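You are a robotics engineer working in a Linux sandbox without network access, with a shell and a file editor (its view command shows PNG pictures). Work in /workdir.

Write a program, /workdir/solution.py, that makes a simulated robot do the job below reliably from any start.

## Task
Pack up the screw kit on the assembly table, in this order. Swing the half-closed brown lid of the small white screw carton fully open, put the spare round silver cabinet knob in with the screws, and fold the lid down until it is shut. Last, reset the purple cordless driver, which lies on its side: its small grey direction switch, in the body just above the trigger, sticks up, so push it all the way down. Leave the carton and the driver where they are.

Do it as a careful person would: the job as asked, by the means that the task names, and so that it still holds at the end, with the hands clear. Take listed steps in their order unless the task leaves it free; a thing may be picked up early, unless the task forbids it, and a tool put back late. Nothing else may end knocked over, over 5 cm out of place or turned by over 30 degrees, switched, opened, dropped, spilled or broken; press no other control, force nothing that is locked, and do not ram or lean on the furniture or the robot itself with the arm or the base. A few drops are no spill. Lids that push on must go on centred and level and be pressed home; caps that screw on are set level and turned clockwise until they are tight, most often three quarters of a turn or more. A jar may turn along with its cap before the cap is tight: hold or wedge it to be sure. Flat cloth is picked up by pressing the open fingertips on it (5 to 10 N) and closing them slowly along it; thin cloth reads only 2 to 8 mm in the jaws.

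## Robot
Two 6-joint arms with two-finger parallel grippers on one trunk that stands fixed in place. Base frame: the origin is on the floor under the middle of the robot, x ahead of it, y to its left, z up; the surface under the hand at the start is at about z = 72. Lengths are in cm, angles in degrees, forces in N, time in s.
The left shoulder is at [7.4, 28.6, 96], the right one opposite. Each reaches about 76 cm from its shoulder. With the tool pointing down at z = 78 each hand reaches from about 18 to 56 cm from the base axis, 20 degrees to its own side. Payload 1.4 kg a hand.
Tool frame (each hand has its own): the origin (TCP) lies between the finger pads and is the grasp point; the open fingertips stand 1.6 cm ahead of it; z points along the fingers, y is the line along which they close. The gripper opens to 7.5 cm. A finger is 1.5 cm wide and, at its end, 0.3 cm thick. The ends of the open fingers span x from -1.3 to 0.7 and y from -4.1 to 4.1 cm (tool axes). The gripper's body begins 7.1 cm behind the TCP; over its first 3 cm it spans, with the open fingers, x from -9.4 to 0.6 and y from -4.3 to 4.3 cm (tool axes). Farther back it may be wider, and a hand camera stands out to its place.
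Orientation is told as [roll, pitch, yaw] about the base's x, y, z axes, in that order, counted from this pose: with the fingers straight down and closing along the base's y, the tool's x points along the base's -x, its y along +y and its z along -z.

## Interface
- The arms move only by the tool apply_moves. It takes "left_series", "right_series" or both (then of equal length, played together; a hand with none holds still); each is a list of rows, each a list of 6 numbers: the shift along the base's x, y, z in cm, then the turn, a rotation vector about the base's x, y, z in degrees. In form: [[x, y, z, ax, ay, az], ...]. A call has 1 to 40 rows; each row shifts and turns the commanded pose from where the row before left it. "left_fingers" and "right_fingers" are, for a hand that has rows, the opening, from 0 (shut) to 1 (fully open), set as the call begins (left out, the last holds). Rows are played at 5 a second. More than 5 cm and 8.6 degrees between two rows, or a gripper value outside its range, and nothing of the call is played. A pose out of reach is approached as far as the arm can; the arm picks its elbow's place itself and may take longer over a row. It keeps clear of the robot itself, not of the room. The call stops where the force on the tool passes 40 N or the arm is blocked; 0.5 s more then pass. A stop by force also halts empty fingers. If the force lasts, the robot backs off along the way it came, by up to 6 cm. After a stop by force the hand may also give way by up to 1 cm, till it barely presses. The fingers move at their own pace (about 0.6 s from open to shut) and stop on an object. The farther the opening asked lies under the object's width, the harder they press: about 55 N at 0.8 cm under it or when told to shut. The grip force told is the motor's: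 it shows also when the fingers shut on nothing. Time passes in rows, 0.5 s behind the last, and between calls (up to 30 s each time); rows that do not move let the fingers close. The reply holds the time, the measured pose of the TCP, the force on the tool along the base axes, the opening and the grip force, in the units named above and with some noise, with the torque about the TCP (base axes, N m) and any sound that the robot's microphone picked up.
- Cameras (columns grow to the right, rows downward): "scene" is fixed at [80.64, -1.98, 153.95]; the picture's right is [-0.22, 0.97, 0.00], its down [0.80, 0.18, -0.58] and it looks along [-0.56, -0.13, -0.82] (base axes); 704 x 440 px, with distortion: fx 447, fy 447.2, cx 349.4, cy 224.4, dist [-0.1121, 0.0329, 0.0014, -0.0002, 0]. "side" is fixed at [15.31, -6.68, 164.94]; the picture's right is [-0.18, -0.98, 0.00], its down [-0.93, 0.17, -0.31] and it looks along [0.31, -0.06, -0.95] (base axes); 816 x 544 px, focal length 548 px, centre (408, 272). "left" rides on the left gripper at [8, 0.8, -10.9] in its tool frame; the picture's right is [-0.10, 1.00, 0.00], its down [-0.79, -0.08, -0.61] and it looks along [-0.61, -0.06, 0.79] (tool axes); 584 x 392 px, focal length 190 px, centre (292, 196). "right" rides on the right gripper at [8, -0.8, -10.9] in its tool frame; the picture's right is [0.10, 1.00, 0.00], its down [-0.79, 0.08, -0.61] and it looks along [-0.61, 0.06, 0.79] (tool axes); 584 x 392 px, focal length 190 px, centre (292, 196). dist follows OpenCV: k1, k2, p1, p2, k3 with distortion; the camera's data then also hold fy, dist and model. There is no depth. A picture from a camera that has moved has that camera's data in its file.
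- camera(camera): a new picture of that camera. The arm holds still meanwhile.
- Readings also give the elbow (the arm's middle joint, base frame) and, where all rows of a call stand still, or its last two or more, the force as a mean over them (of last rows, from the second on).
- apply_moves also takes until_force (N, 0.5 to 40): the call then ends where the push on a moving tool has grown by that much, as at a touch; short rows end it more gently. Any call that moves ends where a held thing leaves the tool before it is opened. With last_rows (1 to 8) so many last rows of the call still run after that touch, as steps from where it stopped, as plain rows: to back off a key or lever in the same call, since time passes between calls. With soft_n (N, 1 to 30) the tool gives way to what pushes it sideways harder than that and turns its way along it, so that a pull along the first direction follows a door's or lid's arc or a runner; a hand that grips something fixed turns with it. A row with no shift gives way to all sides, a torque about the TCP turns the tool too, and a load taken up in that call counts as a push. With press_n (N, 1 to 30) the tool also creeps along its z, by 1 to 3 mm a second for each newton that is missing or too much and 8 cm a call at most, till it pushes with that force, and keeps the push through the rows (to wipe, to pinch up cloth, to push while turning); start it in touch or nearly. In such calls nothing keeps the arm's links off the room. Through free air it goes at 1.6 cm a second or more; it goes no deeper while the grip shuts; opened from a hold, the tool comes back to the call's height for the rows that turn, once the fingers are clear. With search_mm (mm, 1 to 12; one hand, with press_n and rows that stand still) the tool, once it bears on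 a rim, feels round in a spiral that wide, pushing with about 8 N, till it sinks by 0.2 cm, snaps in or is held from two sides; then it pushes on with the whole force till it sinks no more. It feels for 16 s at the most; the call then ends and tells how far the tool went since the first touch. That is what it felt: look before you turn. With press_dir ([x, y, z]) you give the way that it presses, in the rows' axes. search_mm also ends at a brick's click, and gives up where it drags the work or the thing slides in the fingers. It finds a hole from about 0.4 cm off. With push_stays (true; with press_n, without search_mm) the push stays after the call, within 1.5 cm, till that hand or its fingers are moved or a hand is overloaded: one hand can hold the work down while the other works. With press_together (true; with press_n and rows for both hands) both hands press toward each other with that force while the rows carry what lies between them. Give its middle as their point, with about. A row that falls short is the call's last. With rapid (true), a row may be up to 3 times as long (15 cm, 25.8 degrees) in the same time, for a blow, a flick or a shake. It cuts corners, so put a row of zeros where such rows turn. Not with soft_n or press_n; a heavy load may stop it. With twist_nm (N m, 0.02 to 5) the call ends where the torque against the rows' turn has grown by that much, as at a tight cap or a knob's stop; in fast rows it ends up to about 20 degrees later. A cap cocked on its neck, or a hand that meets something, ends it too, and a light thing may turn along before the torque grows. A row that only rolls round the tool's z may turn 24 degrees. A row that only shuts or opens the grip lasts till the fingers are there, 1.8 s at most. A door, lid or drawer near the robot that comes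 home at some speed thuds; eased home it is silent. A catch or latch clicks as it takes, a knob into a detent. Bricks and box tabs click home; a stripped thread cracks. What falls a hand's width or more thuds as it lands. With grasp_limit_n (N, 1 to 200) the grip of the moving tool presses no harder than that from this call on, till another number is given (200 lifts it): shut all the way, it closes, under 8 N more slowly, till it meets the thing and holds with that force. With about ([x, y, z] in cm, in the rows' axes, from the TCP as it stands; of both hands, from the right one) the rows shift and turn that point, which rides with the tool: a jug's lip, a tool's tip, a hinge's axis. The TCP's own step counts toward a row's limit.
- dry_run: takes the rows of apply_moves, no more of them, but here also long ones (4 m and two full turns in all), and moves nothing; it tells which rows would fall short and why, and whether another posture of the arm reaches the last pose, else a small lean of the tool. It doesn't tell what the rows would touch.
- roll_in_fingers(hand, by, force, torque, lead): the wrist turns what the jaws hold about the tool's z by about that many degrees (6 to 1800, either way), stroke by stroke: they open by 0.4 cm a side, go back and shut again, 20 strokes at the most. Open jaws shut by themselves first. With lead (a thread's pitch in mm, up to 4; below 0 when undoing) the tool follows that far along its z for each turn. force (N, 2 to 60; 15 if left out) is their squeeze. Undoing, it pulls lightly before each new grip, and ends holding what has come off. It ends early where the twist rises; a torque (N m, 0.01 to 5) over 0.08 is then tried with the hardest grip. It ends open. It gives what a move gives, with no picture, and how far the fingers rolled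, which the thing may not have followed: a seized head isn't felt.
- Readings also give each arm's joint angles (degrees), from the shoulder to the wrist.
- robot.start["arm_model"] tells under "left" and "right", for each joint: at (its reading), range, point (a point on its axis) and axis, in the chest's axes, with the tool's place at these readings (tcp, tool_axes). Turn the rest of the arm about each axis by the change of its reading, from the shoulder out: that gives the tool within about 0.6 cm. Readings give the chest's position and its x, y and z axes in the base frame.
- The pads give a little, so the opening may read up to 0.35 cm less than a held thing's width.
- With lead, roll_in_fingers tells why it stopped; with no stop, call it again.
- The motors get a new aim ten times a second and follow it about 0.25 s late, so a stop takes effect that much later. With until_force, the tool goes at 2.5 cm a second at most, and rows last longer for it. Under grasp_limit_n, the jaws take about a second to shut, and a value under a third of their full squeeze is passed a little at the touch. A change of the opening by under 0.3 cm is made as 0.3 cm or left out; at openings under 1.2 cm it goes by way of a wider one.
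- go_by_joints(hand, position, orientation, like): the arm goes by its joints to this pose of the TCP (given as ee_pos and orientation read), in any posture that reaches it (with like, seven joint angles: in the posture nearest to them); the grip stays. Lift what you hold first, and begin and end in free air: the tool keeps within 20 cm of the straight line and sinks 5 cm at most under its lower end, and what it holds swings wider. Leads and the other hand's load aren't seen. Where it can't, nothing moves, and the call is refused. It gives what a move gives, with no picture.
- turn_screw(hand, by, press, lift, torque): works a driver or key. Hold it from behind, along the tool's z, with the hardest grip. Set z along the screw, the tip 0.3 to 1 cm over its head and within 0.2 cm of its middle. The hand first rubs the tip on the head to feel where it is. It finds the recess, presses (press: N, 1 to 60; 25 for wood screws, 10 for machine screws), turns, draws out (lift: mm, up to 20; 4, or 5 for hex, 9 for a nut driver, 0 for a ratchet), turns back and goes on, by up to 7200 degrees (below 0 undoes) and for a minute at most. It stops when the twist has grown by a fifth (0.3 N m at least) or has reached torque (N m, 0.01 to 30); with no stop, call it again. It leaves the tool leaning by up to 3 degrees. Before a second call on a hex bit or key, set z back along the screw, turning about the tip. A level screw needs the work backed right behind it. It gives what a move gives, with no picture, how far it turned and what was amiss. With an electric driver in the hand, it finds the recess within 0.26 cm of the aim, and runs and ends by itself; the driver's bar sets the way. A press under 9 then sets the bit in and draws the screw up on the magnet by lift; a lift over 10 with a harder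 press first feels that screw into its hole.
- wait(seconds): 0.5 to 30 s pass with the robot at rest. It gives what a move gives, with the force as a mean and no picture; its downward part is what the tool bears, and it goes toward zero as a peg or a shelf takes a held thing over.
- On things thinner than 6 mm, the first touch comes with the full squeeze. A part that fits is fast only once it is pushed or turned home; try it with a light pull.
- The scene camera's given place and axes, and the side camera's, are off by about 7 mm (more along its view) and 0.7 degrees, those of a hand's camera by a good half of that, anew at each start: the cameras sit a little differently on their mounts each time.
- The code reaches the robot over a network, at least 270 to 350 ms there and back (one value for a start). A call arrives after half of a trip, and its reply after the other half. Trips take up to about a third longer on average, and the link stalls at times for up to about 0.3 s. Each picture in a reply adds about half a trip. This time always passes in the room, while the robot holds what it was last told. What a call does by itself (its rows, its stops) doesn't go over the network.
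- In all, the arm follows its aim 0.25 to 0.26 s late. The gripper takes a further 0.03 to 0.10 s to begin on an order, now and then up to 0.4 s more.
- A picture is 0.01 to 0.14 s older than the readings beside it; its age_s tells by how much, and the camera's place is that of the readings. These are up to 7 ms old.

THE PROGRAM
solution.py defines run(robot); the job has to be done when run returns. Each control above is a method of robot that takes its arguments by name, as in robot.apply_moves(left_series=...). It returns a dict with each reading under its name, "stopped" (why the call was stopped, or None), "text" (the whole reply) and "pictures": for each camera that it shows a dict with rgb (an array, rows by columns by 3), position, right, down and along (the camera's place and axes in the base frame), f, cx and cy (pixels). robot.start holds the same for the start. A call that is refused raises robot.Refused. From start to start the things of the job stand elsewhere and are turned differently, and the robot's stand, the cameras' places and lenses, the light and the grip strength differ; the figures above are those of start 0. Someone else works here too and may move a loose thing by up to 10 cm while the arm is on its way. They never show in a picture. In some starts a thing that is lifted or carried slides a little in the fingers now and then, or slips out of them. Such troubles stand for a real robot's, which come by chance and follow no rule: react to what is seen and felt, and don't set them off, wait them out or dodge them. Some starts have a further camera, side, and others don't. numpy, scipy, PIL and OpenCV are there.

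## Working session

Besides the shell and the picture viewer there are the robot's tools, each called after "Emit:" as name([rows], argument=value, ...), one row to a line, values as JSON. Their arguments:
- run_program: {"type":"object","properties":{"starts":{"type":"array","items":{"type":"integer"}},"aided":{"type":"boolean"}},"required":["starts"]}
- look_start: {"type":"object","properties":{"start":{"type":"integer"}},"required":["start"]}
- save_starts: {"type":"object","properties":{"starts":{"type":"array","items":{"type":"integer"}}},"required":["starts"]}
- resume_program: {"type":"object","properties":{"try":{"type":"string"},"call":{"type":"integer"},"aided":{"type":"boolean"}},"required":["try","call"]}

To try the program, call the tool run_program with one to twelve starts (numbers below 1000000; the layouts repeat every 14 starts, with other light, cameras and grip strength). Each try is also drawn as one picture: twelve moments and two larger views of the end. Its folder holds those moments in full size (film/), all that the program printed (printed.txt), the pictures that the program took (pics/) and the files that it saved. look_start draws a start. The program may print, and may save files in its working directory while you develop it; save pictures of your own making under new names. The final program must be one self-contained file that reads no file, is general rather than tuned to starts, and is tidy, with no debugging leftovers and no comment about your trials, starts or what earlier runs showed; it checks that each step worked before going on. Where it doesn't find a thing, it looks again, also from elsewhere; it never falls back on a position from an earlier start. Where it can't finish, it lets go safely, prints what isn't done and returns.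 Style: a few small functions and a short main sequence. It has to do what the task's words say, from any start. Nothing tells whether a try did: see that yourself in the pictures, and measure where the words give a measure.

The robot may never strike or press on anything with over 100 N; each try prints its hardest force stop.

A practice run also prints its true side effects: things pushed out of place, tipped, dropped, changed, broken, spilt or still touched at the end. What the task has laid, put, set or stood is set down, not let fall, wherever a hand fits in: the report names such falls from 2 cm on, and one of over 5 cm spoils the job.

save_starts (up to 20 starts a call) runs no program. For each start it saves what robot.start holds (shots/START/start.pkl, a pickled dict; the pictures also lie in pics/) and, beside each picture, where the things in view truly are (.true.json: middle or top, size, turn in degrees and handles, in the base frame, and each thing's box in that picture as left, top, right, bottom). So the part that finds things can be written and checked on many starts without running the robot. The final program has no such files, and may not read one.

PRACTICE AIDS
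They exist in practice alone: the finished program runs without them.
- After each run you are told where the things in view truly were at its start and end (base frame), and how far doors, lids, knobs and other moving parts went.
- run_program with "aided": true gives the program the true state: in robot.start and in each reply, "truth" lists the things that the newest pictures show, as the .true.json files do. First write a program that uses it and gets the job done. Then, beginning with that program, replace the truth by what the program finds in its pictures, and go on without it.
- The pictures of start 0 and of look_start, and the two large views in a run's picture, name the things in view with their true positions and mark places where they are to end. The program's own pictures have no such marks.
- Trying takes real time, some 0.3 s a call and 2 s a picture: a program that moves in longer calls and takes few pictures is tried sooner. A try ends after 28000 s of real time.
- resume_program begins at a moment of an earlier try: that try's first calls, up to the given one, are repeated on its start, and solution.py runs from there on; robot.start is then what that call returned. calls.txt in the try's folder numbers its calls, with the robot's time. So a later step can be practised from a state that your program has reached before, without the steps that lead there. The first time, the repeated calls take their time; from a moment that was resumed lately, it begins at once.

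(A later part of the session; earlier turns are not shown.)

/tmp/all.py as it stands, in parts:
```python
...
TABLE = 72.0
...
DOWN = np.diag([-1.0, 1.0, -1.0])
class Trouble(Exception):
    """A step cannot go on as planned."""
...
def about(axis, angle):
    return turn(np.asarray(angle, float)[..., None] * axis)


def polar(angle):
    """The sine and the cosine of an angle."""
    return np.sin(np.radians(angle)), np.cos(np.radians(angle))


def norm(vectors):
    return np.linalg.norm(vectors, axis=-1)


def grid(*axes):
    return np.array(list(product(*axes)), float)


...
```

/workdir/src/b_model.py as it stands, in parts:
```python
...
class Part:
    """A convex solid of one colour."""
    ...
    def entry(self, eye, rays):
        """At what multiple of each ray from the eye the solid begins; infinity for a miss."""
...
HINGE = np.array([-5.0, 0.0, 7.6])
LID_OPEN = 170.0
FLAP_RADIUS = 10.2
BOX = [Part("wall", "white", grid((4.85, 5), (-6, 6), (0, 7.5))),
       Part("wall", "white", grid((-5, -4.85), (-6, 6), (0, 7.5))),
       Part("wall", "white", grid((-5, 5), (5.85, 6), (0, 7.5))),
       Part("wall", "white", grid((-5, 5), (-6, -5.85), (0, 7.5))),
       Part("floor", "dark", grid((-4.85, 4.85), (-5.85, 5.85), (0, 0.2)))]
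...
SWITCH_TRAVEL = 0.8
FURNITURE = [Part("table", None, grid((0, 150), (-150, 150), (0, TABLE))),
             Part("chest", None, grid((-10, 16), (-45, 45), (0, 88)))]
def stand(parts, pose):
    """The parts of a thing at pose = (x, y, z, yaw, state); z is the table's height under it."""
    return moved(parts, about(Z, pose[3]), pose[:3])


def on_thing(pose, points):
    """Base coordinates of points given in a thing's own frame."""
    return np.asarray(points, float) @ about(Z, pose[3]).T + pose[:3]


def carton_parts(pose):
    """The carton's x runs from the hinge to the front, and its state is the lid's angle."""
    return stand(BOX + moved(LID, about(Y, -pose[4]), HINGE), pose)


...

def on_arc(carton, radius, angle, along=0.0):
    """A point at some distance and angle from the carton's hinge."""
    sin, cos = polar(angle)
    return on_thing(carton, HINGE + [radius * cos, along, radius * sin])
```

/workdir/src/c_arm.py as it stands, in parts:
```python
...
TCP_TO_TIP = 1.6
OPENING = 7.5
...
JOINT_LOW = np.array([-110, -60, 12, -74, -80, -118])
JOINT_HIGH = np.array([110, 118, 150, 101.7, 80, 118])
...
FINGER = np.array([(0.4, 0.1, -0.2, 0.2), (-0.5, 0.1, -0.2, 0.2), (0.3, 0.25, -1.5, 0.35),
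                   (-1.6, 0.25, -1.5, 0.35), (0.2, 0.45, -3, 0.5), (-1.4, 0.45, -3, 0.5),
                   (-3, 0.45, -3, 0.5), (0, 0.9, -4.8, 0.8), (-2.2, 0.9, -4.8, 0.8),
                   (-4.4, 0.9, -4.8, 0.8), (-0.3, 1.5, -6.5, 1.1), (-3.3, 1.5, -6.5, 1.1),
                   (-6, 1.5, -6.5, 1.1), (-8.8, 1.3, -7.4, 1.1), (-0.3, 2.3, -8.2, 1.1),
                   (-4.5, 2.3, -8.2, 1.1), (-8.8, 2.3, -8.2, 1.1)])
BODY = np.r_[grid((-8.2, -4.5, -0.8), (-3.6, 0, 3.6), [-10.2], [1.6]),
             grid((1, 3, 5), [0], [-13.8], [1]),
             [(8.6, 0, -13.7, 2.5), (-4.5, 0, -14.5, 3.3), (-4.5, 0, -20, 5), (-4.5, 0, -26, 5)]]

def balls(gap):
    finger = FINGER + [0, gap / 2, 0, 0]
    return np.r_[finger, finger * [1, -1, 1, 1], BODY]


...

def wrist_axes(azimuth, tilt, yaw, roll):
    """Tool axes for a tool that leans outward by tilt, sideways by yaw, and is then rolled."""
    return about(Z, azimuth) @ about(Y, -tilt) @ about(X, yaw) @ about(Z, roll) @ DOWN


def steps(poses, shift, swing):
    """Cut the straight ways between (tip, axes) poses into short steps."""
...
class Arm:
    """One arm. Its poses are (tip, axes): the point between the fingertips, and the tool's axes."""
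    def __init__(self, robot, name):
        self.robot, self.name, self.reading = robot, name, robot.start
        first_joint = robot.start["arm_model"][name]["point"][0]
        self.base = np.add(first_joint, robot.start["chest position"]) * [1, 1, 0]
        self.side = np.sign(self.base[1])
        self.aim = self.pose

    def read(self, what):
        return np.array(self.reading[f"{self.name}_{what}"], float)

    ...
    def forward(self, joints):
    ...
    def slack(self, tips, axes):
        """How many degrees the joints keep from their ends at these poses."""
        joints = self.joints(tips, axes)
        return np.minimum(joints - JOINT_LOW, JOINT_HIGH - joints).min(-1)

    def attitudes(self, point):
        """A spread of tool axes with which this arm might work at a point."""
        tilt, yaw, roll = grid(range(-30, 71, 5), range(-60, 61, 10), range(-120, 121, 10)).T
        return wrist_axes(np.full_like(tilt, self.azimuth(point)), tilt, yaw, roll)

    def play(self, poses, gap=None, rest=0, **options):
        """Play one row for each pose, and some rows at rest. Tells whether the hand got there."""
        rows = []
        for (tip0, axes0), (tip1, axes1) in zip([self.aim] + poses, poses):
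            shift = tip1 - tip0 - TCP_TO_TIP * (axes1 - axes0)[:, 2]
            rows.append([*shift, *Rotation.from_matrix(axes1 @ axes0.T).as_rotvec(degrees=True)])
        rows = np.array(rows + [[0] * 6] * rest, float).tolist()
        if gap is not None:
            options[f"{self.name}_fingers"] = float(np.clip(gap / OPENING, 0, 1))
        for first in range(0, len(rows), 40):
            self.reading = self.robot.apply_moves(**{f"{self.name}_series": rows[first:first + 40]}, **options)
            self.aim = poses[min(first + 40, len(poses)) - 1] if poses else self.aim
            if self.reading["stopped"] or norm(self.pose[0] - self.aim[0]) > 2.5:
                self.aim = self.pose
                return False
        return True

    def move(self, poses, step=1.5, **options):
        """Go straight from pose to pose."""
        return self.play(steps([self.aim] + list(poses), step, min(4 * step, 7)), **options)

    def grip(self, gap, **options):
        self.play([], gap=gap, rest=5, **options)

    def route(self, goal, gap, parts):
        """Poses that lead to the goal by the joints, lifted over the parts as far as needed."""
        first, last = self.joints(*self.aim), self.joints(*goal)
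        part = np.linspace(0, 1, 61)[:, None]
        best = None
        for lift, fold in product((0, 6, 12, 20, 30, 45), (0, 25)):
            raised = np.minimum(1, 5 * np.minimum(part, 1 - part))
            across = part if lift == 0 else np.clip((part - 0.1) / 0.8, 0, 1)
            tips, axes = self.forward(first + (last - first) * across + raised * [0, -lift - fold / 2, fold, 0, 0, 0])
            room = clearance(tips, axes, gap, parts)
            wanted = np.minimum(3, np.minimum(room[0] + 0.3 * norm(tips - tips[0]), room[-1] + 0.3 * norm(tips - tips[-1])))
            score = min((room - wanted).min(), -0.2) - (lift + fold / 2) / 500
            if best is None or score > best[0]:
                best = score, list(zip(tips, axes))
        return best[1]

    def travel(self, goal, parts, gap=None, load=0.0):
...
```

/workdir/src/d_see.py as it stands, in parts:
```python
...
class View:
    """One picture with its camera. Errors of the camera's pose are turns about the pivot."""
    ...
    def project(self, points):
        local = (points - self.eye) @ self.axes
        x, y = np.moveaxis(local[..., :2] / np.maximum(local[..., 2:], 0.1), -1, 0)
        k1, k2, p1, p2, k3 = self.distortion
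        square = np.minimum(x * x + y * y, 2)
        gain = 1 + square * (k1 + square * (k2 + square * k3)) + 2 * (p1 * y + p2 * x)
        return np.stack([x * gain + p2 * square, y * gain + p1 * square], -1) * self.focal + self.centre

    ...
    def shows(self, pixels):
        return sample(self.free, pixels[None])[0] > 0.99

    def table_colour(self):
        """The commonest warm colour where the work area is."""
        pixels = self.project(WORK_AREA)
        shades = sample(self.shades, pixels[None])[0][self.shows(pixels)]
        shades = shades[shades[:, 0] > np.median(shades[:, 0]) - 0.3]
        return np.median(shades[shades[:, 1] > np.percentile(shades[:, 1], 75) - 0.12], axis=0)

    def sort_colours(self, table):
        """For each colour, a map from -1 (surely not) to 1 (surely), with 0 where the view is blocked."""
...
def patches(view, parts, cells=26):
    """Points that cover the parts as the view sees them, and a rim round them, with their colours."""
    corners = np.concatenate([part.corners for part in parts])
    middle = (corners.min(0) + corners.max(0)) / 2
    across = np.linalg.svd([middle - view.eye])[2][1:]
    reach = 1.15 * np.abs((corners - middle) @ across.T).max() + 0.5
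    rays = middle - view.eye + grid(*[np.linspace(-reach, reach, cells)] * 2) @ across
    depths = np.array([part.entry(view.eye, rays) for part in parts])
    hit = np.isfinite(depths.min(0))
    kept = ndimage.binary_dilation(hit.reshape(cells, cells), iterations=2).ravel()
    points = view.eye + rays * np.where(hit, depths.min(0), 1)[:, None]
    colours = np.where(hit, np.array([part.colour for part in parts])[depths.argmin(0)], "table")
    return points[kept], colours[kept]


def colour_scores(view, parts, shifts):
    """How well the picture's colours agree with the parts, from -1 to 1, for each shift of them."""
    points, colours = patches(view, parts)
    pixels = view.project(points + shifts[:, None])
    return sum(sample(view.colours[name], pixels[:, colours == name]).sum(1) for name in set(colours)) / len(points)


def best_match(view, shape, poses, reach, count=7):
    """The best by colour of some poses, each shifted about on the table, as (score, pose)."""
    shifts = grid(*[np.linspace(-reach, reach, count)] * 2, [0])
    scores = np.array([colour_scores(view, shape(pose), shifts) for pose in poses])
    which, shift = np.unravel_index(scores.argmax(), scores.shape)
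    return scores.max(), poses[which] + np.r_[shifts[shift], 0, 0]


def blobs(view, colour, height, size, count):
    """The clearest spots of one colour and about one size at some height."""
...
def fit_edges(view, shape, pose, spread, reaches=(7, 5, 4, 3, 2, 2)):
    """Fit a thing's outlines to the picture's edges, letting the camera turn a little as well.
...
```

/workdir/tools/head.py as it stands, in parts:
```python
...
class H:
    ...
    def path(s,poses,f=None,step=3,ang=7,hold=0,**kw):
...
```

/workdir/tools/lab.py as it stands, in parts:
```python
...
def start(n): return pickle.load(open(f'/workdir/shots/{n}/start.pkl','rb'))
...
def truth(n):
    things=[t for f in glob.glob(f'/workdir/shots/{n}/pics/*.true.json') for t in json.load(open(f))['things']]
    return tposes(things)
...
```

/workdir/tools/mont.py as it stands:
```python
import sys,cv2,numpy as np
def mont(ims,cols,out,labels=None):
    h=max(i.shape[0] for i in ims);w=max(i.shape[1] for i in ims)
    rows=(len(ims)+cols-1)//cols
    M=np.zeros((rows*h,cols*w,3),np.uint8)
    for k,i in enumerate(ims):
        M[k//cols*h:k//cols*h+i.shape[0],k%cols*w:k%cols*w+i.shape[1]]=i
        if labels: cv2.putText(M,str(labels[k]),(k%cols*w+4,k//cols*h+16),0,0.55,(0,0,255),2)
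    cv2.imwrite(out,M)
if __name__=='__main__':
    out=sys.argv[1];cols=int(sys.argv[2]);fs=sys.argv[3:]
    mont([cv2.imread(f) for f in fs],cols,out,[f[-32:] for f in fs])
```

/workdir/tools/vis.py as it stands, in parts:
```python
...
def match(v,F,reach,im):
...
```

View /workdir/view/a.png

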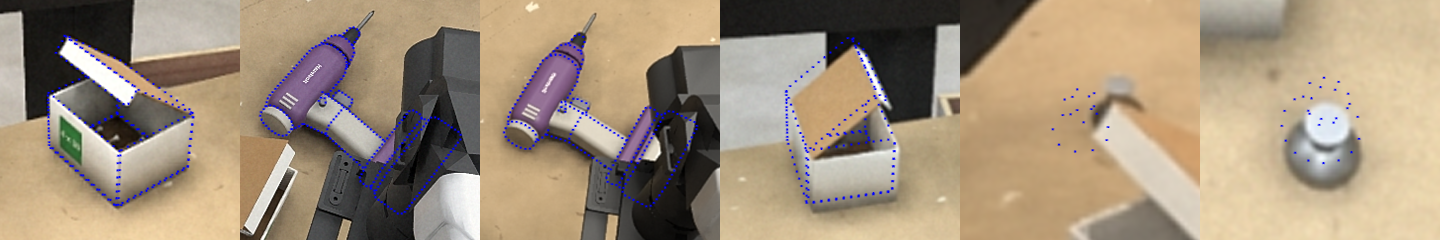

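```bash
cd /workdir; python3 - <<'E'
s=open('src/b_model.py').read()
a=s.index("def on_arc")
s=s[:a]+'''def on_arc(carton, radius, angle, along=0.0):
    """Points at some distance and angle from the carton's hinge."""
    sin, cos = polar(angle)
    return on_thing(carton, HINGE + np.stack(np.broadcast_arrays(radius * cos, along, radius * sin), -1))


def middle_of(parts):
    corners = np.concatenate([part.corners for part in parts])
    return (corners.min(0) + corners.max(0)) / 2


def hidden(point, eyes, parts):
    """From which of the eyes the parts hide a point."""
    return np.min([part.entry(point, eyes - point) for part in parts], axis=0) < 1


'''
open('src/b_model.py','w').write(s)
s=open('src/d_see.py').read()
s=s.replace("    middle = (corners.min(0) + corners.max(0)) / 2\n","    middle = middle_of(parts)\n")
open('src/d_see.py','w').write(s)

s=open('src/c_arm.py').read()
a=s.index("def balls(gap)");b=s.index("def wrist_axes")
s=s[:a]+'''CAMERA = np.array([8.0, 0.0, -12.5])
LOAD = np.array([(0, 0, 0.2, 2.0)])


def balls(gap, behind=0.0):
    """The hand with its fingers at some gap, from some way behind the tip on."""
    finger = FINGER + [0, gap / 2, 0, 0]
    hand = np.r_[finger, finger * [1, -1, 1, 1], BODY]
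    return hand[-hand[:, 2] >= behind]


def clearance(tips, axes, hand, parts):
    """The least room between the parts and the hand's balls, for each pose."""
    points = tips[..., None, :] + hand[:, :3] @ np.swapaxes(axes, -1, -2)
    return np.min([(part.distance(points) - hand[:, 3]).min(-1) for part in parts], axis=0)


def lowest_corner(axes):
    """From the tip of the shut fingers to where they first meet something level."""
    corners = grid((-0.55, 0.55), (-0.15, 0.15), [0]) @ np.swapaxes(axes, -1, -2)
    weights = np.exp(-corners[..., 2:] / 0.15)
    return (corners * weights).sum(-2) / weights.sum(-2)


def angle_between(first, second):
    return np.degrees(np.arccos(np.clip(((first * second).sum((-1, -2)) - 1) / 2, -1, 1)))


def slant(directions):
    """The angle between directions and straight down."""
    return np.degrees(np.arctan2(norm(directions[..., :2]), -directions[..., 2]))


'''+s[b:]
s=s.replace("        self.aim = self.pose\n\n    def read","        self.loaded = False\n\n    def read")
a=s.index("    def play(")
s=s[:a]+'''    def play(self, poses, gap=None, rest=0, **options):
        """Play a row for each pose, and some rows at rest. Tells whether nothing stopped the hand.

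        The rows count from where the hand is read to be, which makes up for the arm's sag.
        """
        rows = []
        for (tip0, axes0), (tip1, axes1) in zip([self.pose] + poses, poses):
            shift = tip1 - tip0 - TCP_TO_TIP * (axes1 - axes0)[:, 2]
            rows.append([*shift, *Rotation.from_matrix(axes1 @ axes0.T).as_rotvec(degrees=True)])
        rows = np.array(rows + [[0] * 6] * rest, float).tolist()
        if gap is not None:
            options[f"{self.name}_fingers"] = float(np.clip(gap / OPENING, 0, 1))
        for first in range(0, len(rows), 40):
            self.reading = self.robot.apply_moves(**{f"{self.name}_series": rows[first:first + 40]}, **options)
            if self.reading["stopped"]:
                return False
        return True

    def move(self, poses, step=1.5, **options):
        """Go straight from pose to pose."""
        return self.play(steps([self.pose] + list(poses), step, min(4 * step, 7)), **options)

    def settle(self, goal, tolerance=0.2, tries=4):
        """Close in on a pose in free air."""
        for _ in range(tries):
            if norm(goal[0] - self.pose[0]) > tolerance and not self.move([goal], 1, rest=1):
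                raise Trouble(f"the {self.name} hand was stopped")
        if norm(goal[0] - self.pose[0]) > tolerance + 0.8:
            raise Trouble(f"the {self.name} hand does not get to its place")

    def grip(self, gap, **options):
        self.play([], gap=gap, rest=5, **options)

    def route(self, goal, hand, parts):
        """Poses that lead to the goal by the joints, lifted over the parts as far as needed."""
        first, last = self.joints(*self.pose), self.joints(*goal)
        part = np.linspace(0, 1, 81)[:, None]
        raised = np.minimum(1, 5 * np.minimum(part, 1 - part))
        best = (-np.inf, None)
        for lift, fold, wait in product((0, 6, 12, 20, 30, 45), (0, 25, -12), (0, 0.15)):
            across = np.clip((part - wait) / (1 - 2 * wait), 0, 1)
            joints = first + (last - first) * across + raised * [0, -lift - fold / 2, fold, 0, 0, 0]
            tips, axes = self.forward(np.clip(joints, JOINT_LOW + 3 * raised, JOINT_HIGH - 3 * raised))
            room = clearance(tips, axes, hand, parts)
            wanted = np.min([room[end] + 0.3 * norm(tips - tips[end]) for end in (0, -1)], axis=0)
            score = min((room - np.minimum(wanted, 3)).min(), -0.2) - (lift + abs(fold) / 2 + 10 * wait) / 100
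            if score > best[0]:
                best = score, list(zip(tips, axes))
        self.route_score = best[0]
        return best[1]

    def travel(self, goal, parts, gap=None):
        """Go through the air to the goal."""
        hand = np.r_[balls(max(self.gap, gap or 0)), LOAD[:self.loaded]]
        poses, kept = self.route(goal, hand, parts), [self.pose]
        for pose, after in zip(poses[1:], poses[2:]):
            if len(steps([kept[-1], after], 3, 7)) > 1:
                kept.append(pose)
        if not self.play(steps(kept + [goal], 3, 7), gap=gap) or norm(self.pose[0] - goal[0]) > 4:
            raise Trouble(f"the {self.name} hand was held up on its way")

    def park(self, parts):
        goal = self.forward(np.array([self.side * 35, -10, 95, 80, 0, 0.0]))
        if norm(self.pose[0] - goal[0]) > 4:
            self.travel(goal, parts, None if self.loaded else OPENING)


'''
open('src/c_arm.py','w').write(s)
E
cat > src/e_eyes.py <<'E'
class HandCamera:
    """The camera on a hand, with what has been learnt of how it really sits and points."""

    def __init__(self, arm):
        self.arm, self.brightest, self.shift = arm, 0, np.zeros(3)
        self.twist, self.wobble = np.eye(3), 3.0

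    def calibrate(self, view, tip, axes):
        """Find the open fingertips, dark against the brightest that has been seen behind them."""
        self.brightest = np.maximum(self.brightest, view.shades[..., 0])
        apexes = tip + grid([0.7], (-3.9, 3.9), [0]) @ axes.T
        seen = []
        for column, row in view.project(apexes).astype(int):
            window = self.brightest[row - 20:row + 25, column - 20:column + 21]
            finger, ground = np.percentile(window, [3, 70])
            spots = ndimage.label(window < np.log((np.exp(finger) + np.exp(ground)) / 2))[0]
            rows, columns = np.nonzero(spots == np.argmax(np.bincount(spots[-1], weights=spots[-1] > 0)))
            if ground - finger < 0.7 or rows.min() == 0:
                return
            seen.append([column - 20 + columns[rows <= rows.min() + 1].mean(), row - 20 + rows.min() - 0.5])
        fit = least_squares(lambda shift: np.r_[(view.project(apexes - axes @ shift) - seen).ravel(), shift / 0.4],
                            np.zeros(3))
        if fit.cost < 15:
            self.shift = fit.x

    def correct(self, view):
        """Set a fresh view's camera right, and blank out the fingers in it."""
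        (tip, axes), gap = self.arm.pose, self.arm.gap
        if gap > OPENING - 0.2:
            self.calibrate(view, tip, axes)
        view.eye = view.eye + axes @ self.shift
        for finger in np.split(balls(gap)[:2 * len(FINGER)], 2):
            rim = finger[:, None, :3] + (finger[:, None, 3:] + 0.35) * np.r_[np.eye(3), -np.eye(3)]
            pixels = view.project(tip + rim.reshape(-1, 3) @ axes.T)
            cv2.fillConvexPoly(view.free, cv2.convexHull(pixels.astype(np.int32)), 0)
        view.free[int(view.project(tip + axes @ [0.7, 0, -5.5])[1]):] = 0
        if self.arm.loaded:
            cv2.circle(view.free, view.project(tip + axes @ LOAD[0, :3]).astype(int).tolist(), int(view.focal[0] / 6), 0, -1)
        view.pivot, view.wobble = tip, self.wobble
        return view.turned(Rotation.from_matrix(self.twist).as_rotvec(degrees=True))

    def learn(self, view, fitted):
        self.twist, self.wobble = fitted.axes @ view.axes.T @ self.twist, 2.0


E
cat > src/f_things.py <<'E'
# ---------------------------------------------------------------- things

Sighting = namedtuple("Sighting", "pose view colour edges")


class Thing:
    """A thing on the table, with its pose as last seen.

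    It is searched for by its mark, a part of a telling colour and size, in all of its stances.
    """

    name = mark = size = stances = None
    state_spread, reaches, least_colour, least_edges = 0.001, (7, 5, 4, 3, 2, 2), 0.4, 0.55

    def __init__(self):
        self.pose = None

    @property
    def parts(self):
        return [] if self.pose is None else self.shape(self.pose)

    def variants(self, pose):
        return [pose]

    def guesses(self, view):
        """Poses that put the mark on a spot of its colour, the likeliest first."""
        poses = np.c_[np.tile([0, 0, TABLE], (len(self.stances), 1)), self.stances]
        marks = [next(part for part in self.shape(pose) if part.name == self.mark) for pose in poses]
        middles = np.array([part.corners.mean(0) for part in marks])
        found = []
        for spot in blobs(view, marks[0].colour, middles[0, 2], self.size, 6):
            on_ray = spot + (view.eye - spot) * (middles - spot)[:, 2:] / (view.eye - spot)[2]
            placed = poses + np.pad(on_ray - middles, [(0, 0), (0, 2)])
            found.append(best_match(view, self.shape, placed, 0.35 * self.size))
        return [pose for _, pose in sorted(found, key=lambda match: -match[0])[:3]]

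    def fit(self, view, pose, reach):
        """Refine a pose by colours and then by edges; None if the picture does not bear it out."""
        pose = best_match(view, self.shape, [pose], reach, 21)[1]
        for scale in (1, 0.4):
            pose = best_match(view, self.shape, self.variants(pose), 0.1 * self.size * scale, 3)[1]
            turned = pose + scale * grid([0], [0], [0], (0, -5, 5, -10, 10), [0])
            pose = best_match(view, self.shape, turned, 0.15 * self.size * scale)[1]
        pose[2] = TABLE
        pose, view, edges = fit_edges(view, self.shape, pose, [2, 2, 0.6, 5, self.state_spread], self.reaches)
        shown = view.shows(view.project(patches(view, self.shape(pose))[0])).mean()
        colour = colour_scores(view, self.shape(pose), np.zeros((1, 3)))[0] / max(shown, 0.4)
        self.last = (shown, colour, edges)
        if shown > 0.3 and colour > self.least_colour and edges > self.least_edges:
            return Sighting(pose, view, colour, edges)
        return None

    def sight(self, view, others):
        """Find the thing where it was last seen, or else anywhere in the view."""
        def believed(sighting):
            return sighting and not hidden(middle_of(self.shape(sighting.pose)), view.eye[None], others + FURNITURE)[0]

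        sighting = self.pose is not None and self.fit(view, self.pose, 3.0)
        if not believed(sighting):
            sightings = [self.fit(view, pose, 0.3 * self.size) for pose in self.guesses(view)]
            sighting = max(filter(believed, sightings), key=lambda one: one.colour + one.edges, default=None)
        if sighting:
            self.pose = sighting.pose
        return sighting


class Carton(Thing):
    name, mark, size, state_spread = "carton", "lid", 9, 5
    shape = staticmethod(carton_parts)

    @property
    def stances(self):
        return grid(range(0, 360, 15), [45 if self.pose is None else self.pose[4]])

    def variants(self, pose):
        return [np.r_[pose[:4], angle] for angle in range(0, 171, 5)]


class Knob(Thing):
    name, mark, size, reaches = "knob", "head", 3, (4, 3, 2, 2)
    least_colour, least_edges = 0.55, 0.4
    shape = staticmethod(knob_parts)
    stances = np.r_[[(0, 0), (0, 180)], grid(range(0, 360, 30), [107])]

    def variants(self, pose):
        return [np.r_[pose[:3], stance] for stance in self.stances]


class Driver(Thing):
    name, mark, size = "driver", "motor", 7
    shape = staticmethod(driver_parts)
    stances = grid(range(0, 360, 15), [SWITCH_TRAVEL])


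E
cat > src/g_bench.py <<'E'
# ---------------------------------------------------------------- the bench

# One pose of a way of working, for many ways at once, with the balls that have to clear the parts.
Stage = namedtuple("Stage", "tip axes hand parts")
HEADROOM = [Part("headroom", None, grid((20, 150), (-150, 150), (0, TABLE + 18)))]
SURVEY_POINTS = grid((50, 62, 40), (-12, 12), [TABLE + 2])


def shortfall(value, wanted, least):
    """A penalty that grows as a margin falls short, and rules out what has less than the least."""
    return np.where(value < least, np.inf, 4 * np.maximum(1 - value / wanted, 0) ** 2)


def plan(arms, course):
    """The best way through a course as (score, arm, poses), or None.

    course(arm) gives the merits of many ways and their stages.
    """
    best = None
    for arm in arms:
        merit, stages = course(arm)
        axes = np.array([stage.axes for stage in stages])
        tips = np.array([np.broadcast_to(stage.tip, (len(merit), 3)) for stage in stages])
        scores = merit - shortfall(arm.slack(tips, axes).min(0), 8, 1.5)
        for batch in np.array_split(np.argsort(-scores), len(scores) // 100 + 1):
            if scores[batch[0]] <= (best[0] if best else -np.inf):
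                break
            room = np.min([clearance(tips[at, batch], axes[at, batch], stage.hand, stage.parts)
                           for at, stage in enumerate(stages)], axis=0)
            totals = scores[batch] - shortfall(room, 1.5, 0.1)
            if totals.max() > (best[0] if best else -np.inf):
                way = batch[totals.argmax()]
                best = totals.max(), arm, list(zip(tips[:, way], axes[:, way]))
    return best


def viewing(point, distance, parts, like=None):
    """The course of a single pose from which the hand's camera sees a point well."""
    def course(arm):
        axes = arm.attitudes(point)
        merit = -((slant(axes @ (distance * Z - CAMERA)) - 33) / 12) ** 2 - slant(axes[:, :, 2]) / 30
        merit -= angle_between(axes, arm.pose[1] if like is None else like) / 40
        return merit, [Stage(point - distance * axes[:, :, 2], axes, balls(OPENING) + [0, 0, 0, 1.5], parts)]
    return course


class Bench:
    """The robot and what it knows of the table."""

    def __init__(self, robot):
        self.robot = robot
        self.arms = [Arm(robot, "left"), Arm(robot, "right")]
        self.hand_cameras = {arm.name: HandCamera(arm) for arm in self.arms}
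        self.carton, self.knob, self.driver = self.things = Carton(), Knob(), Driver()
        self.table_colours = {name: self.prepare(name, picture).table_colour()
                              for name, picture in robot.start["pictures"].items()}

    def parts(self, *without):
        return FURNITURE + [part for thing in self.things if thing not in without for part in thing.parts]

    def parts_with_lid(self, angle, *without):
        return self.parts(self.carton, *without) + carton_parts(np.r_[self.carton.pose[:4], angle])

    def prepare(self, name, picture):
        view = View(picture)
        return self.hand_cameras[name].correct(view) if name in self.hand_cameras else view

    def view(self, name):
        view = self.prepare(name, self.robot.camera(camera=name)["pictures"][name])
        view.sort_colours(self.table_colours[name])
        return view

    def look(self, name, thing, view=None):
        """Look for a thing through a camera. Big things also show how a hand is really turned."""
        view = view or self.view(name)
        sighting = thing.sight(view, self.parts(thing) if thing is self.knob else [])
        if sighting and thing is not self.knob and name in self.hand_cameras:
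            self.hand_cameras[name].learn(view, sighting.view)
        return sighting

    def plan(self, course, what, arm=None):
        way = plan([arm] if arm else self.arms, course)
        if way is None:
            raise Trouble(f"no hand can {what}")
        return way[1:]

    def park(self, *arms):
        for arm in arms or self.arms:
            arm.park(self.parts())

    def go(self, arm, pose, gap=None):
        self.park(*[other for other in self.arms if other is not arm])
        arm.travel(pose, self.parts(self.knob) if arm.loaded else self.parts(), gap)

    def viewpoints(self):
        """The names of the cameras, each when it has a view of the table: the fixed ones first."""
        self.park()
        yield from (name for name in self.table_colours if name not in self.hand_cameras)
        for far_side, point in product((False, True), SURVEY_POINTS):
            arm = self.arms[(point[1] < 0) != far_side]
            way = None if arm.loaded else plan([arm], viewing(point, 24, self.parts() + HEADROOM))
            if way:
                self.go(arm, way[2][0], OPENING)
                yield arm.name

    def find(self, *things):
        """Search the table for things, from one place after another."""
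        missing = list(things)
        for name in self.viewpoints():
            view = self.view(name)
            for thing in (self.carton, self.driver, self.knob):
                sighting = (thing in missing or self.knob in missing) and self.look(name, thing, view)
                if sighting and name in self.hand_cameras:
                    view = sighting.view
                if sighting and thing in missing:
                    missing.remove(thing)
            if not missing:
                return
        raise Trouble(f"the {missing[0].name} is nowhere to be seen")

    def inspect(self, arm, thing, like=None):
        """See a thing from close by with a hand, held like the given axes if it can be."""
        for distance in (15, 20, 17):
            course = viewing(middle_of(thing.parts), distance, self.parts(self.knob) if arm.loaded else self.parts(), like)
            self.go(arm, self.plan(course, f"see the {thing.name}", arm)[1][0], None if arm.loaded else OPENING)
            before, sighting = thing.pose, self.look(arm.name, thing)
            if sighting and norm(thing.pose[:2] - before[:2]) < 5:
                return sighting
            if not sighting:
                self.find(thing)
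        raise Trouble(f"the {thing.name} cannot be made out from close by")


E
cat > src/h_steps.py <<'E'
# ---------------------------------------------------------------- the lid

def sweeping(bench, target):
    """The course on which the shut fingers get behind the lid and push it round to an angle."""
    carton = bench.carton.pose
    now, sign = carton[4], np.sign(target - carton[4]) if 10 < target < 160 else np.sign(target - 90)
    arc = np.linspace(now + 5 * sign, target, 2 + int(abs(target - now) / 15))
    way = [(12.5, now - 26 * sign), (9.7, now - 26 * sign), (8, now - 10 * sign)] + [(7.7, angle) for angle in arc]
    pushing = about(Z, carton[3]) @ X * -sign

    def course(arm):
        axes = arm.attitudes(carton[:3])
        merit = -(norm(axes[:, :2, 2] - 0.3 * pushing[:2]) / 0.4) ** 2 + np.minimum(axes[:, :, 0] @ pushing + 0.3, 0) * 3
        stages = []
        for at, (radius, angle) in enumerate(way):
            lid = now if at == 0 else np.clip(angle + 45 * sign, 0, LID_OPEN)
            stages.append(Stage(on_arc(carton, radius, angle) - lowest_corner(axes), axes,
                                balls(0, 0 if at == 0 else 2.5), bench.parts_with_lid(lid)))
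        return merit, stages
    return course


def sweep_lid(bench, target, depth):
    """Push the lid to the end of its travel, and aim some depth beyond."""
    what = "push the lid round"
    arm, poses = bench.plan(sweeping(bench, target), what)
    bench.inspect(arm, bench.carton, poses[0][1])
    arm, poses = bench.plan(sweeping(bench, target), what, arm)
    (first, axes), last = poses[0], poses[-1][0]
    bench.go(arm, (first - 2 * axes[:, 2], axes), 0)
    arm.settle(poses[0], 0.5)
    if arm.move(poses[1:-2] + [(last + 2 * Z, axes)], 1.2) and arm.move([(last + 0.8 * Z, axes)], 0.6):
        arm.move([(last - depth * Z, axes)], 0.4, rest=2)
    arm.move([(arm.pose[0] + 5 * Z - 1.5 * axes[:, 2], axes)])
    bench.carton.pose[4] = target
    return bench.inspect(arm, bench.carton).pose[4]


def pinching(bench):
    """The course on which the fingers take the open lid by its flap and swing it partly up."""
    carton = bench.carton.pose
    side, lean, along, end, lag = grid((0, 180), range(-50, 51, 5), (-3, 0, 3), (120, 128, 136, 144), (0, 6, 12)).T
    hinge = about(Z, carton[3]) @ Y

    def pose(share, back=0.0):
        angle = carton[4] + share * (end - carton[4])
        swing = about(hinge, 180 - angle + lag * (1 - 2 * share))
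        upright = about(Z, carton[3] + 90) @ about(Y, lean) @ about(Z, side) @ DOWN
        axes = swing @ upright
        lowest = (swing @ lowest_corner(upright)[..., None])[..., 0]
        return on_arc(carton, FLAP_RADIUS, angle - 4, along) - lowest - back * axes[:, :, 2], axes

    def course(arm):
        around = bench.parts(bench.carton) + stand(BOX, carton)
        stages = [Stage(*pose(0, 3.5), balls(3.5), bench.parts()), Stage(*pose(0), balls(3.5, 2.5), bench.parts())]
        stages += [Stage(*pose(share), balls(0), around) for share in (0.2, 0.4, 0.6, 0.8, 1)]
        merit = -(lean / 35) ** 2 - abs(along) / 10 - ((end - 120) / 16) ** 2 - (lag / 9) ** 2
        return merit, stages + [Stage(*pose(1, 3.5), balls(3), around)]
    return course


def raise_lid(bench):
    """Swing the open lid up far enough for a finger to get behind it."""
    what = "take the lid by its flap"
    arm, poses = bench.plan(pinching(bench), what)
    bench.inspect(arm, bench.carton, poses[0][1])
    arm, poses = bench.plan(pinching(bench), what, arm)
    bench.go(arm, poses[0], 3.5)
    arm.move([((poses[0][0] + poses[1][0]) / 2, poses[1][1])], 1)
    arm.settle(poses[1], 0.3, 2)
    arm.grip(0, grasp_limit_n=5)
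    arm.move(poses[2:-1], 1)
    arm.grip(3)
    tip, axes = arm.pose
    arm.move([(tip + poses[-1][0] - poses[-2][0] + Z, axes)], 1)
    bench.carton.pose[4] = 130
    bench.inspect(arm, bench.carton)


def open_lid(bench):
    for depth in (0.6, 1.0, 1.4):
        if sweep_lid(bench, LID_OPEN, depth) > LID_OPEN - 4:
            return
    raise Trouble("the lid does not go all the way back")


def shut_lid(bench):
    for depth in (0.7, 1.1, 1.5):
        if bench.carton.pose[4] > 150:
            raise_lid(bench)
        if bench.carton.pose[4] <= 150 and sweep_lid(bench, 0, depth) < 3:
            return
    raise Trouble("the lid does not go all the way down")


# ---------------------------------------------------------------- the knob

GRASP_GAP = 5.5


def grasping(knob, parts, like=None):
    """The course on which open fingers come down round the knob: its stem if upright, else its head."""
    height = 0.6 if 45 < knob[4] < 135 else 1.55

    def course(arm):
        axes = arm.attitudes(knob[:3])
        axes = axes[np.abs(axes[:, 2, 1]) < 0.25]
        tips = knob[:3] - axes @ [-0.35, 0, -1] * [1, 1, 0] + (height - lowest_corner(axes)[:, 2:]) * Z
        hover = tips - 5 * axes[:, :, 2]
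        merit = -(axes[:, 2, 1] / 0.13) ** 2 - slant(axes[:, :, 2]) / 30 - slant(knob[:3] - hover - axes @ CAMERA) / 30
        for point in knob[:3] + grid((-1.5, 1.5), (-1.5, 1.5), [1.5]):
            merit -= hidden(point, hover + axes @ CAMERA, parts)
        if like is not None:
            merit -= angle_between(axes, like) / 10
        things = [part for part in parts if part.name != "table"]
        return merit, [Stage(hover, axes, balls(GRASP_GAP), parts), Stage((hover + tips) / 2, axes, balls(GRASP_GAP), parts),
                       Stage(tips, axes, balls(GRASP_GAP, 2.5), parts), Stage(tips, axes, balls(GRASP_GAP), things)]
    return course


def pick_knob(bench):
    """Take the knob off the table. Returns the arm, and the knob's middle in its tool axes."""
    knob, arm, like = bench.knob, None, None
    for _ in range(5):
        arm, poses = bench.plan(grasping(knob.pose, bench.parts(knob), like), "take the knob", arm)
        hover, axes = poses[0]
        if like is not None and angle_between(axes, like) < 8 and norm(hover - arm.pose[0]) < 1.8:
            break
        bench.go(arm, poses[0], GRASP_GAP)
        before, like = knob.pose, axes
        if not bench.look(arm.name, knob):
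            bench.find(knob)
        if norm(knob.pose[:2] - before[:2]) > 4 or norm(hover - arm.pose[0]) > 4:
            arm, like = None, None
    else:
        raise Trouble("the knob does not stay in its place")
    arm.settle(poses[1], 0.3, 3)
    arm.settle(poses[2], 0.25, 3)
    arm.grip(0, grasp_limit_n=40)
    tip, axes = arm.pose
    arm.loaded = arm.gap > 0.7
    if not arm.loaded:
        arm.grip(GRASP_GAP)
    arm.move([(tip + 1.5 * Z, axes), (hover + Z, axes)], 1)
    check_hold(arm)
    return arm, (knob.pose[:3] + Z - tip) @ axes


def check_hold(arm):
    arm.loaded = arm.loaded and arm.gap > 0.7
    if not arm.loaded:
        raise Trouble("the knob is not in the fingers")


def set_down(arm, poses, back):
    """Lower the held knob through some poses, open the fingers and draw back by a shift."""
    for pose in poses:
        arm.move([pose], 0.8, rest=1)
        check_hold(arm)
    arm.grip(max(arm.gap + 1, 3.6))
    arm.loaded = False
    tip, axes = arm.pose
    arm.move([(tip + back, axes)])


def placing(bench, held):
    """The course on which the held knob goes straight down into the carton."""
    carton, parts = bench.carton.pose, bench.parts(bench.knob)
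    hand = np.r_[balls(4), [[*held, 1.7]]]

    def course(arm):
        axes = arm.attitudes(carton[:3])
        local = (hand[:, :3] - held) @ np.swapaxes(axes, -1, -2) @ about(Z, carton[3]) + 2.2 * Z
        radii = np.where(local[..., 2] - hand[:, 3] < 8, hand[:, 3], -99)[..., None]
        middle = ((local + radii).max(1) + (local - radii).min(1)) / 2 * [1, 1, 0]
        tips = on_thing(carton, 2.2 * Z - middle) - axes @ held
        walls = [part for part in parts if part.name not in ("floor", "table")]
        merit = -slant(axes[:, :, 2]) / 30 - angle_between(axes, arm.pose[1]) / 90
        return merit, [Stage(tips + up * Z, axes, hand, walls) for up in (9.5, 5, 1.5, 0)]
    return course


def pack_knob(bench):
    arm, held = pick_knob(bench)
    what = "reach into the carton"
    bench.go(arm, bench.plan(placing(bench, held), what, arm)[1][0])
    check_hold(arm)
    if not bench.look(arm.name, bench.carton):
        bench.inspect(arm, bench.carton)
    poses = bench.plan(placing(bench, held), what, arm)[1]
    bench.go(arm, poses[0])
    arm.settle(poses[0], 0.5, 2)
    set_down(arm, poses[1:], 10.5 * Z)
    bench.knob.pose = None
    bench.inspect(arm, bench.carton)


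# ---------------------------------------------------------------- the switch

def pressing(bench, like=None):
    """The course on which the shut fingertips come down on the switch."""
    driver = bench.driver.pose
    flush = on_thing(driver, [0, 0.07, 4.72])
    parts = bench.parts()
    beside = [part for part in parts if part.name not in ("switch", "neck", "handle")]

    def course(arm):
        axes = arm.attitudes(flush)
        tips = flush - lowest_corner(axes)
        hover = tips + 2 * Z - 3 * axes[:, :, 2]
        merit = -(slant(axes[:, :, 2]) / 30) ** 2 - (slant(flush - hover - axes @ CAMERA) / 40) ** 2 - (axes[:, 2, 0] / 0.4) ** 2
        for point in flush + grid((-0.3, 0.3), (-0.3, 0.3), [0.1]):
            merit -= hidden(point, hover + axes @ CAMERA, beside)
        if like is not None:
            merit -= angle_between(axes, like) / 10
        return merit, [Stage(hover, axes, balls(0), parts), Stage(tips + 2 * Z, axes, balls(0, 1), beside),
                       Stage(tips, axes, balls(0, 1) - [0, 0, 0, 0.5], beside), Stage(tips - Z, axes, balls(0, 9), parts)]
    return course


def reset_switch(bench):
    driver, what = bench.driver, "press the switch"
    arm, poses = bench.plan(pressing(bench), what)
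    bench.inspect(arm, driver, poses[0][1])
    for depth in (0.8,):
        arm, poses = bench.plan(pressing(bench), what, arm)
        bench.go(arm, poses[0], 0)
        if not bench.look(arm.name, driver):
            bench.inspect(arm, driver)
        hover, above, (flush, axes), _ = bench.plan(pressing(bench, poses[0][1]), what, arm)[1]
        arm.settle(above, 0.2)
        arm.settle((flush + 1.3 * Z, axes), 0.15)
        arm.move([(flush - depth * Z, axes)], 0.4, rest=2)
        arm.move([(flush + 3 * Z, axes), hover], 1)
        bench.look(arm.name, driver)


# ---------------------------------------------------------------- the job

def run(robot):
    bench = Bench(robot)
    bench.find(*bench.things)
    open_lid(bench)
    pack_knob(bench)
    shut_lid(bench)
    reset_switch(bench)
    bench.park()
E
cat > /tmp/pl.py <<'E'
import sys;sys.path.insert(0,'/workdir/tools')
from lab import *
class FR:
    def __init__(s,n):s.start=start(n)
def show(tag,course,arms):
    t=time.time();w=plan(arms,course)
    if w is None:print('  ',tag,'NONE');return
    sc,arm,poses=w;T=np.array([p[0] for p in poses]);A=np.array([p[1] for p in poses]);j=arm.joints(T,A)
    print(f'   {tag:6}{arm.name[0]} {sc:5.1f} slack {arm.slack(T,A).min():4.1f} slant {slant(A[0,:,2]):3.0f} {slant(A[-1,:,2]):3.0f} yaw/roll {j[0,4]:4.0f}{j[0,5]:5.0f} {time.time()-t:.1f}s',end=' |' if tag in('open','grasp0','place','shut') else '\n');return w
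for n in range(14):
    b=Bench(FR(n));T=truth(n);T.setdefault('driver',np.array([{1:67.2}.get(n%14,62.2),{7:-21,13:-21}.get(n%14,-16),72,-18,.8]))
    for th in b.things:th.pose=np.nan_to_num(T[th.name],nan=.8)
    print(n)
    show('open',sweeping(b,170),b.arms);show('switch',pressing(b),b.arms);show('grasp0',grasping(b.knob.pose,b.parts(b.knob)),b.arms)
    b.carton.pose[4]=170
    w=show('grasp',grasping(b.knob.pose,b.parts(b.knob)),b.arms)
    if w:
        tip,ax=w[2][2];show('place',placing(b,(b.knob.pose[:3]+Z-tip)@ax),[w[1]])
    b.knob.pose=None
    w=show('pinch',pinching(b),b.arms);b.carton.pose[4]=135;show('shut',sweeping(b,0),b.arms);print()
E
python3 /tmp/pl.py
```

```text
0
   open  r  -0.0 slack  8.7 slant  22  22 yaw/roll  -15   59 0.4s |   switchr  -0.5 slack  7.8 slant  10  10 yaw/roll    1 -106 0.3s
   grasp0r  -0.9 slack  8.8 slant  22  22 yaw/roll  -22  107 0.1s |   grasp r  -0.9 slack  8.8 slant  22  22 yaw/roll  -22  107 0.1s
   place r  -1.6 slack  7.9 slant  10  10 yaw/roll  -10 -110 0.3s |   pinch r  -0.4 slack  9.2 slant  18  54 yaw/roll  -12   -6 0.1s
   shut  r  -0.0 slack 31.6 slant  22  22 yaw/roll   22   19 1.4s |
1
   open  r  -0.6 slack  6.4 slant  31  31 yaw/roll   17  -96 0.3s |   switchr  -1.3 slack 11.8 slant  25  25 yaw/roll    2 -106 0.3s
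   grasp0r  -7.7 slack 16.8 slant  56  56 yaw/roll   13   12 0.1s |   grasp r  -6.8 slack 18.1 slant  55  55 yaw/roll   -0   -0 0.1s
   place r  -2.3 slack 14.4 slant  25  25 yaw/roll   -0   39 0.2s |   pinch l  -0.7 slack 15.7 slant  31  64 yaw/roll   13    3 0.1s
   shut  l  -0.1 slack  8.0 slant  11  11 yaw/roll  -11   72 0.2s |
2
   open  l  -0.0 slack 27.9 slant  18  18 yaw/roll  -14   71 0.2s |   switchr  -0.5 slack  8.0 slant  10  10 yaw/roll    1 -106 0.3s
   grasp0l  -0.9 slack  8.7 slant  22  22 yaw/roll   22 -107 0.1s |   grasp l  -0.9 slack  8.7 slant  22  22 yaw/roll   22 -107 0.1s
   place l  -1.6 slack 23.6 slant  10  10 yaw/roll  -10  -21 0.2s |   pinch l  -0.1 slack  7.3 slant  14  61 yaw/roll    6 -110 0.1s
   shut  r  -0.0 slack 22.9 slant  22  22 yaw/roll   22   12 0.4s |
3
   open  r  -0.0 slack 35.3 slant  22  22 yaw/roll   22  -44 0.6s |   switchr  -0.5 slack  7.8 slant  10  10 yaw/roll    1 -106 0.3s
   grasp0l  -0.9 slack  8.8 slant  22  22 yaw/roll  -22  107 0.1s |   grasp l  -0.9 slack  8.8 slant  22  22 yaw/roll  -22  107 0.1s
   place l  -3.7 slack 18.0 slant  27  27 yaw/roll   11   31 0.7s |   pinch r  -0.0 slack 14.7 slant  10  60 yaw/roll    8  -40 0.1s
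   shut  l  -0.0 slack 13.2 slant  18  18 yaw/roll  -16   84 0.2s |
4
   open  l  -0.0 slack  8.4 slant  20  20 yaw/roll   19  -59 0.2s |   switchr  -0.5 slack  7.8 slant  10  10 yaw/roll    1 -106 0.3s
   grasp0l  -0.8 slack 22.7 slant   0   0 yaw/roll   -0    0 0.1s |   grasp l  -2.6 slack 14.0 slant  40  40 yaw/roll  -37   64 0.1s
   place l  -1.6 slack 23.6 slant  10  10 yaw/roll   10   90 0.2s |   pinch l  -0.2 slack  9.4 slant  18  61 yaw/roll    9   -5 0.1s
   shut  l  -0.0 slack  8.0 slant  21  21 yaw/roll  -20   26 0.2s |
5
   open  r  -0.0 slack 29.9 slant  22  22 yaw/roll   22  -46 0.5s |   switchr  -0.5 slack  8.0 slant  10  10 yaw/roll    1 -106 0.3s
   grasp0l  -1.2 slack  8.4 slant  25  25 yaw/roll  -23  107 0.1s |   grasp l  -1.7 slack 12.4 slant  36  36 yaw/roll  -34  102 0.1s
   place l  -3.7 slack  6.9 slant  20  20 yaw/roll   -0   39 0.7s |   pinch r  -0.1 slack 16.4 slant  14  61 yaw/roll    1  -43 0.1s
   shut  l  -0.0 slack 13.2 slant  18  18 yaw/roll  -16   84 0.2s |
6
   open  l  -0.0 slack 37.2 slant  18  18 yaw/roll  -15   59 0.2s |   switchr  -0.5 slack  7.9 slant  10  10 yaw/roll    1 -106 0.2s
   grasp0r  -3.3 slack 23.3 slant  40  40 yaw/roll   -0   -0 0.1s |   grasp r  -3.3 slack 23.3 slant  40  40 yaw/roll   -0   -0 0.1s
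   place r  -2.5 slack  7.6 slant  25  25 yaw/roll  -21  -92 0.2s |   pinch l  -0.0 slack 13.0 slant  10  60 yaw/roll   -6   56 0.1s
   shut  r  -0.1 slack 12.9 slant  14  14 yaw/roll   13  -83 0.3s |
7
   open  l  -0.2 slack 14.8 slant  25  25 yaw/roll  -24   80 0.2s |   switchr  -0.5 slack 12.4 slant  10  10 yaw/roll    1 -106 0.3s
   grasp0r  -2.9 slack 12.2 slant  11  11 yaw/roll   11  -81 0.2s |   grasp r  -1.8 slack 16.2 slant  14  14 yaw/roll  -10  -51 0.1s
   place r  -1.2 slack 31.9 slant   5   5 yaw/roll   -0   28 0.2s |   pinch l  -0.7 slack 15.3 slant  31  64 yaw/roll    8   32 0.1s
   shut  r  -0.0 slack 38.1 slant  18  18 yaw/roll   17  -46 0.3s |
8
   open  r  -0.0 slack 28.9 slant  21  21 yaw/roll   20  -45 0.9s |   switchr  -0.5 slack  7.8 slant  10  10 yaw/roll    1 -106 0.3s
   grasp0r  -2.2 slack  7.9 slant  28  28 yaw/roll  -24  108 0.1s |   grasp r  -2.2 slack  7.9 slant  28  28 yaw/roll  -24  108 0.1s
   place r  -1.5 slack 18.1 slant  10  10 yaw/roll  -10 -100 0.3s |   pinch r  -0.0 slack 18.0 slant  10  60 yaw/roll    9  -27 0.1s
   shut  l  -0.0 slack 38.6 slant  18  18 yaw/roll  -15   55 0.2s |
9
   open  r  -0.8 slack  9.1 slant  31  31 yaw/roll   18  -86 0.4s |   switchr  -0.5 slack  7.8 slant  10  10 yaw/roll    1 -106 0.3s
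   grasp0l  -5.2 slack 13.9 slant  48  48 yaw/roll  -36  -39 0.1s |   grasp NONE
   pinch l  -1.9 slack 12.3 slant  41  62 yaw/roll   27   20 0.1s
   shut  l  -0.1 slack  8.9 slant  18  18 yaw/roll  -16   74 0.2s |
10
   open  r  -0.7 slack  8.5 slant  11  11 yaw/roll   11  -28 1.1s |   switchr  -0.5 slack  7.8 slant  10  10 yaw/roll    1 -106 0.3s
   grasp0l  -0.9 slack  8.7 slant  22  22 yaw/roll  -22  107 0.1s |   grasp l  -0.9 slack  8.7 slant  22  22 yaw/roll  -22  107 0.1s
   place l  -1.2 slack  8.0 slant  10  10 yaw/roll   -0   29 0.1s |   pinch r  -1.8 slack  6.8 slant  31  51 yaw/roll   26   34 0.1s
   shut  l  -0.0 slack 25.2 slant  18  18 yaw/roll   15  -45 0.2s |
11
   open  r  -0.1 slack 35.9 slant  20  20 yaw/roll   -4   69 0.3s |   switchr  -0.5 slack  8.0 slant  10  10 yaw/roll    1 -106 0.3s
   grasp0l  -0.8 slack 30.1 slant   0   0 yaw/roll   -0  -75 0.1s |   grasp l  -0.8 slack 22.6 slant   0   0 yaw/roll   -0  -18 0.1s
   place l  -2.0 slack 18.7 slant  27  27 yaw/roll   10   60 0.1s |   pinch r  -0.1 slack  7.2 slant  11  60 yaw/roll    4  -95 0.1s
   shut  r  -5.1 slack 20.2 slant  30  30 yaw/roll    3   -5 0.7s |
12
   open  l  -0.0 slack 10.2 slant  20  20 yaw/roll   -4   99 0.2s |   switchr  -0.5 slack  7.7 slant  10  10 yaw/roll    1 -106 0.3s
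   grasp0l  -0.9 slack  8.5 slant  22  22 yaw/roll  -22  107 0.1s |   grasp l  -0.9 slack  8.5 slant  22  22 yaw/roll  -22  107 0.1s
   place l  -1.1 slack 42.9 slant  10  10 yaw/roll    0   -9 0.2s |   pinch l  -0.0 slack 22.0 slant  10  60 yaw/roll   -0  -92 0.1s
   shut  r  -0.1 slack 13.5 slant  11  11 yaw/roll   11  -81 0.4s |
13
   open  r  -0.0 slack 31.4 slant  20  20 yaw/roll    3  -81 0.3s |   switchr  -0.5 slack 12.4 slant  10  10 yaw/roll    1 -106 0.3s
   grasp0l  -1.2 slack  8.5 slant  25  25 yaw/roll  -23  107 0.1s |   grasp l  -1.2 slack  8.5 slant  25  25 yaw/roll  -23  107 0.1s
   place l  -1.2 slack 18.0 slant  10  10 yaw/roll   10  100 0.2s |   pinch l  -0.1 slack 11.1 slant  14  61 yaw/roll    8   -9 0.1s
   shut  l  -0.0 slack 12.3 slant  21  21 yaw/roll  -20  -12 0.2s |
```

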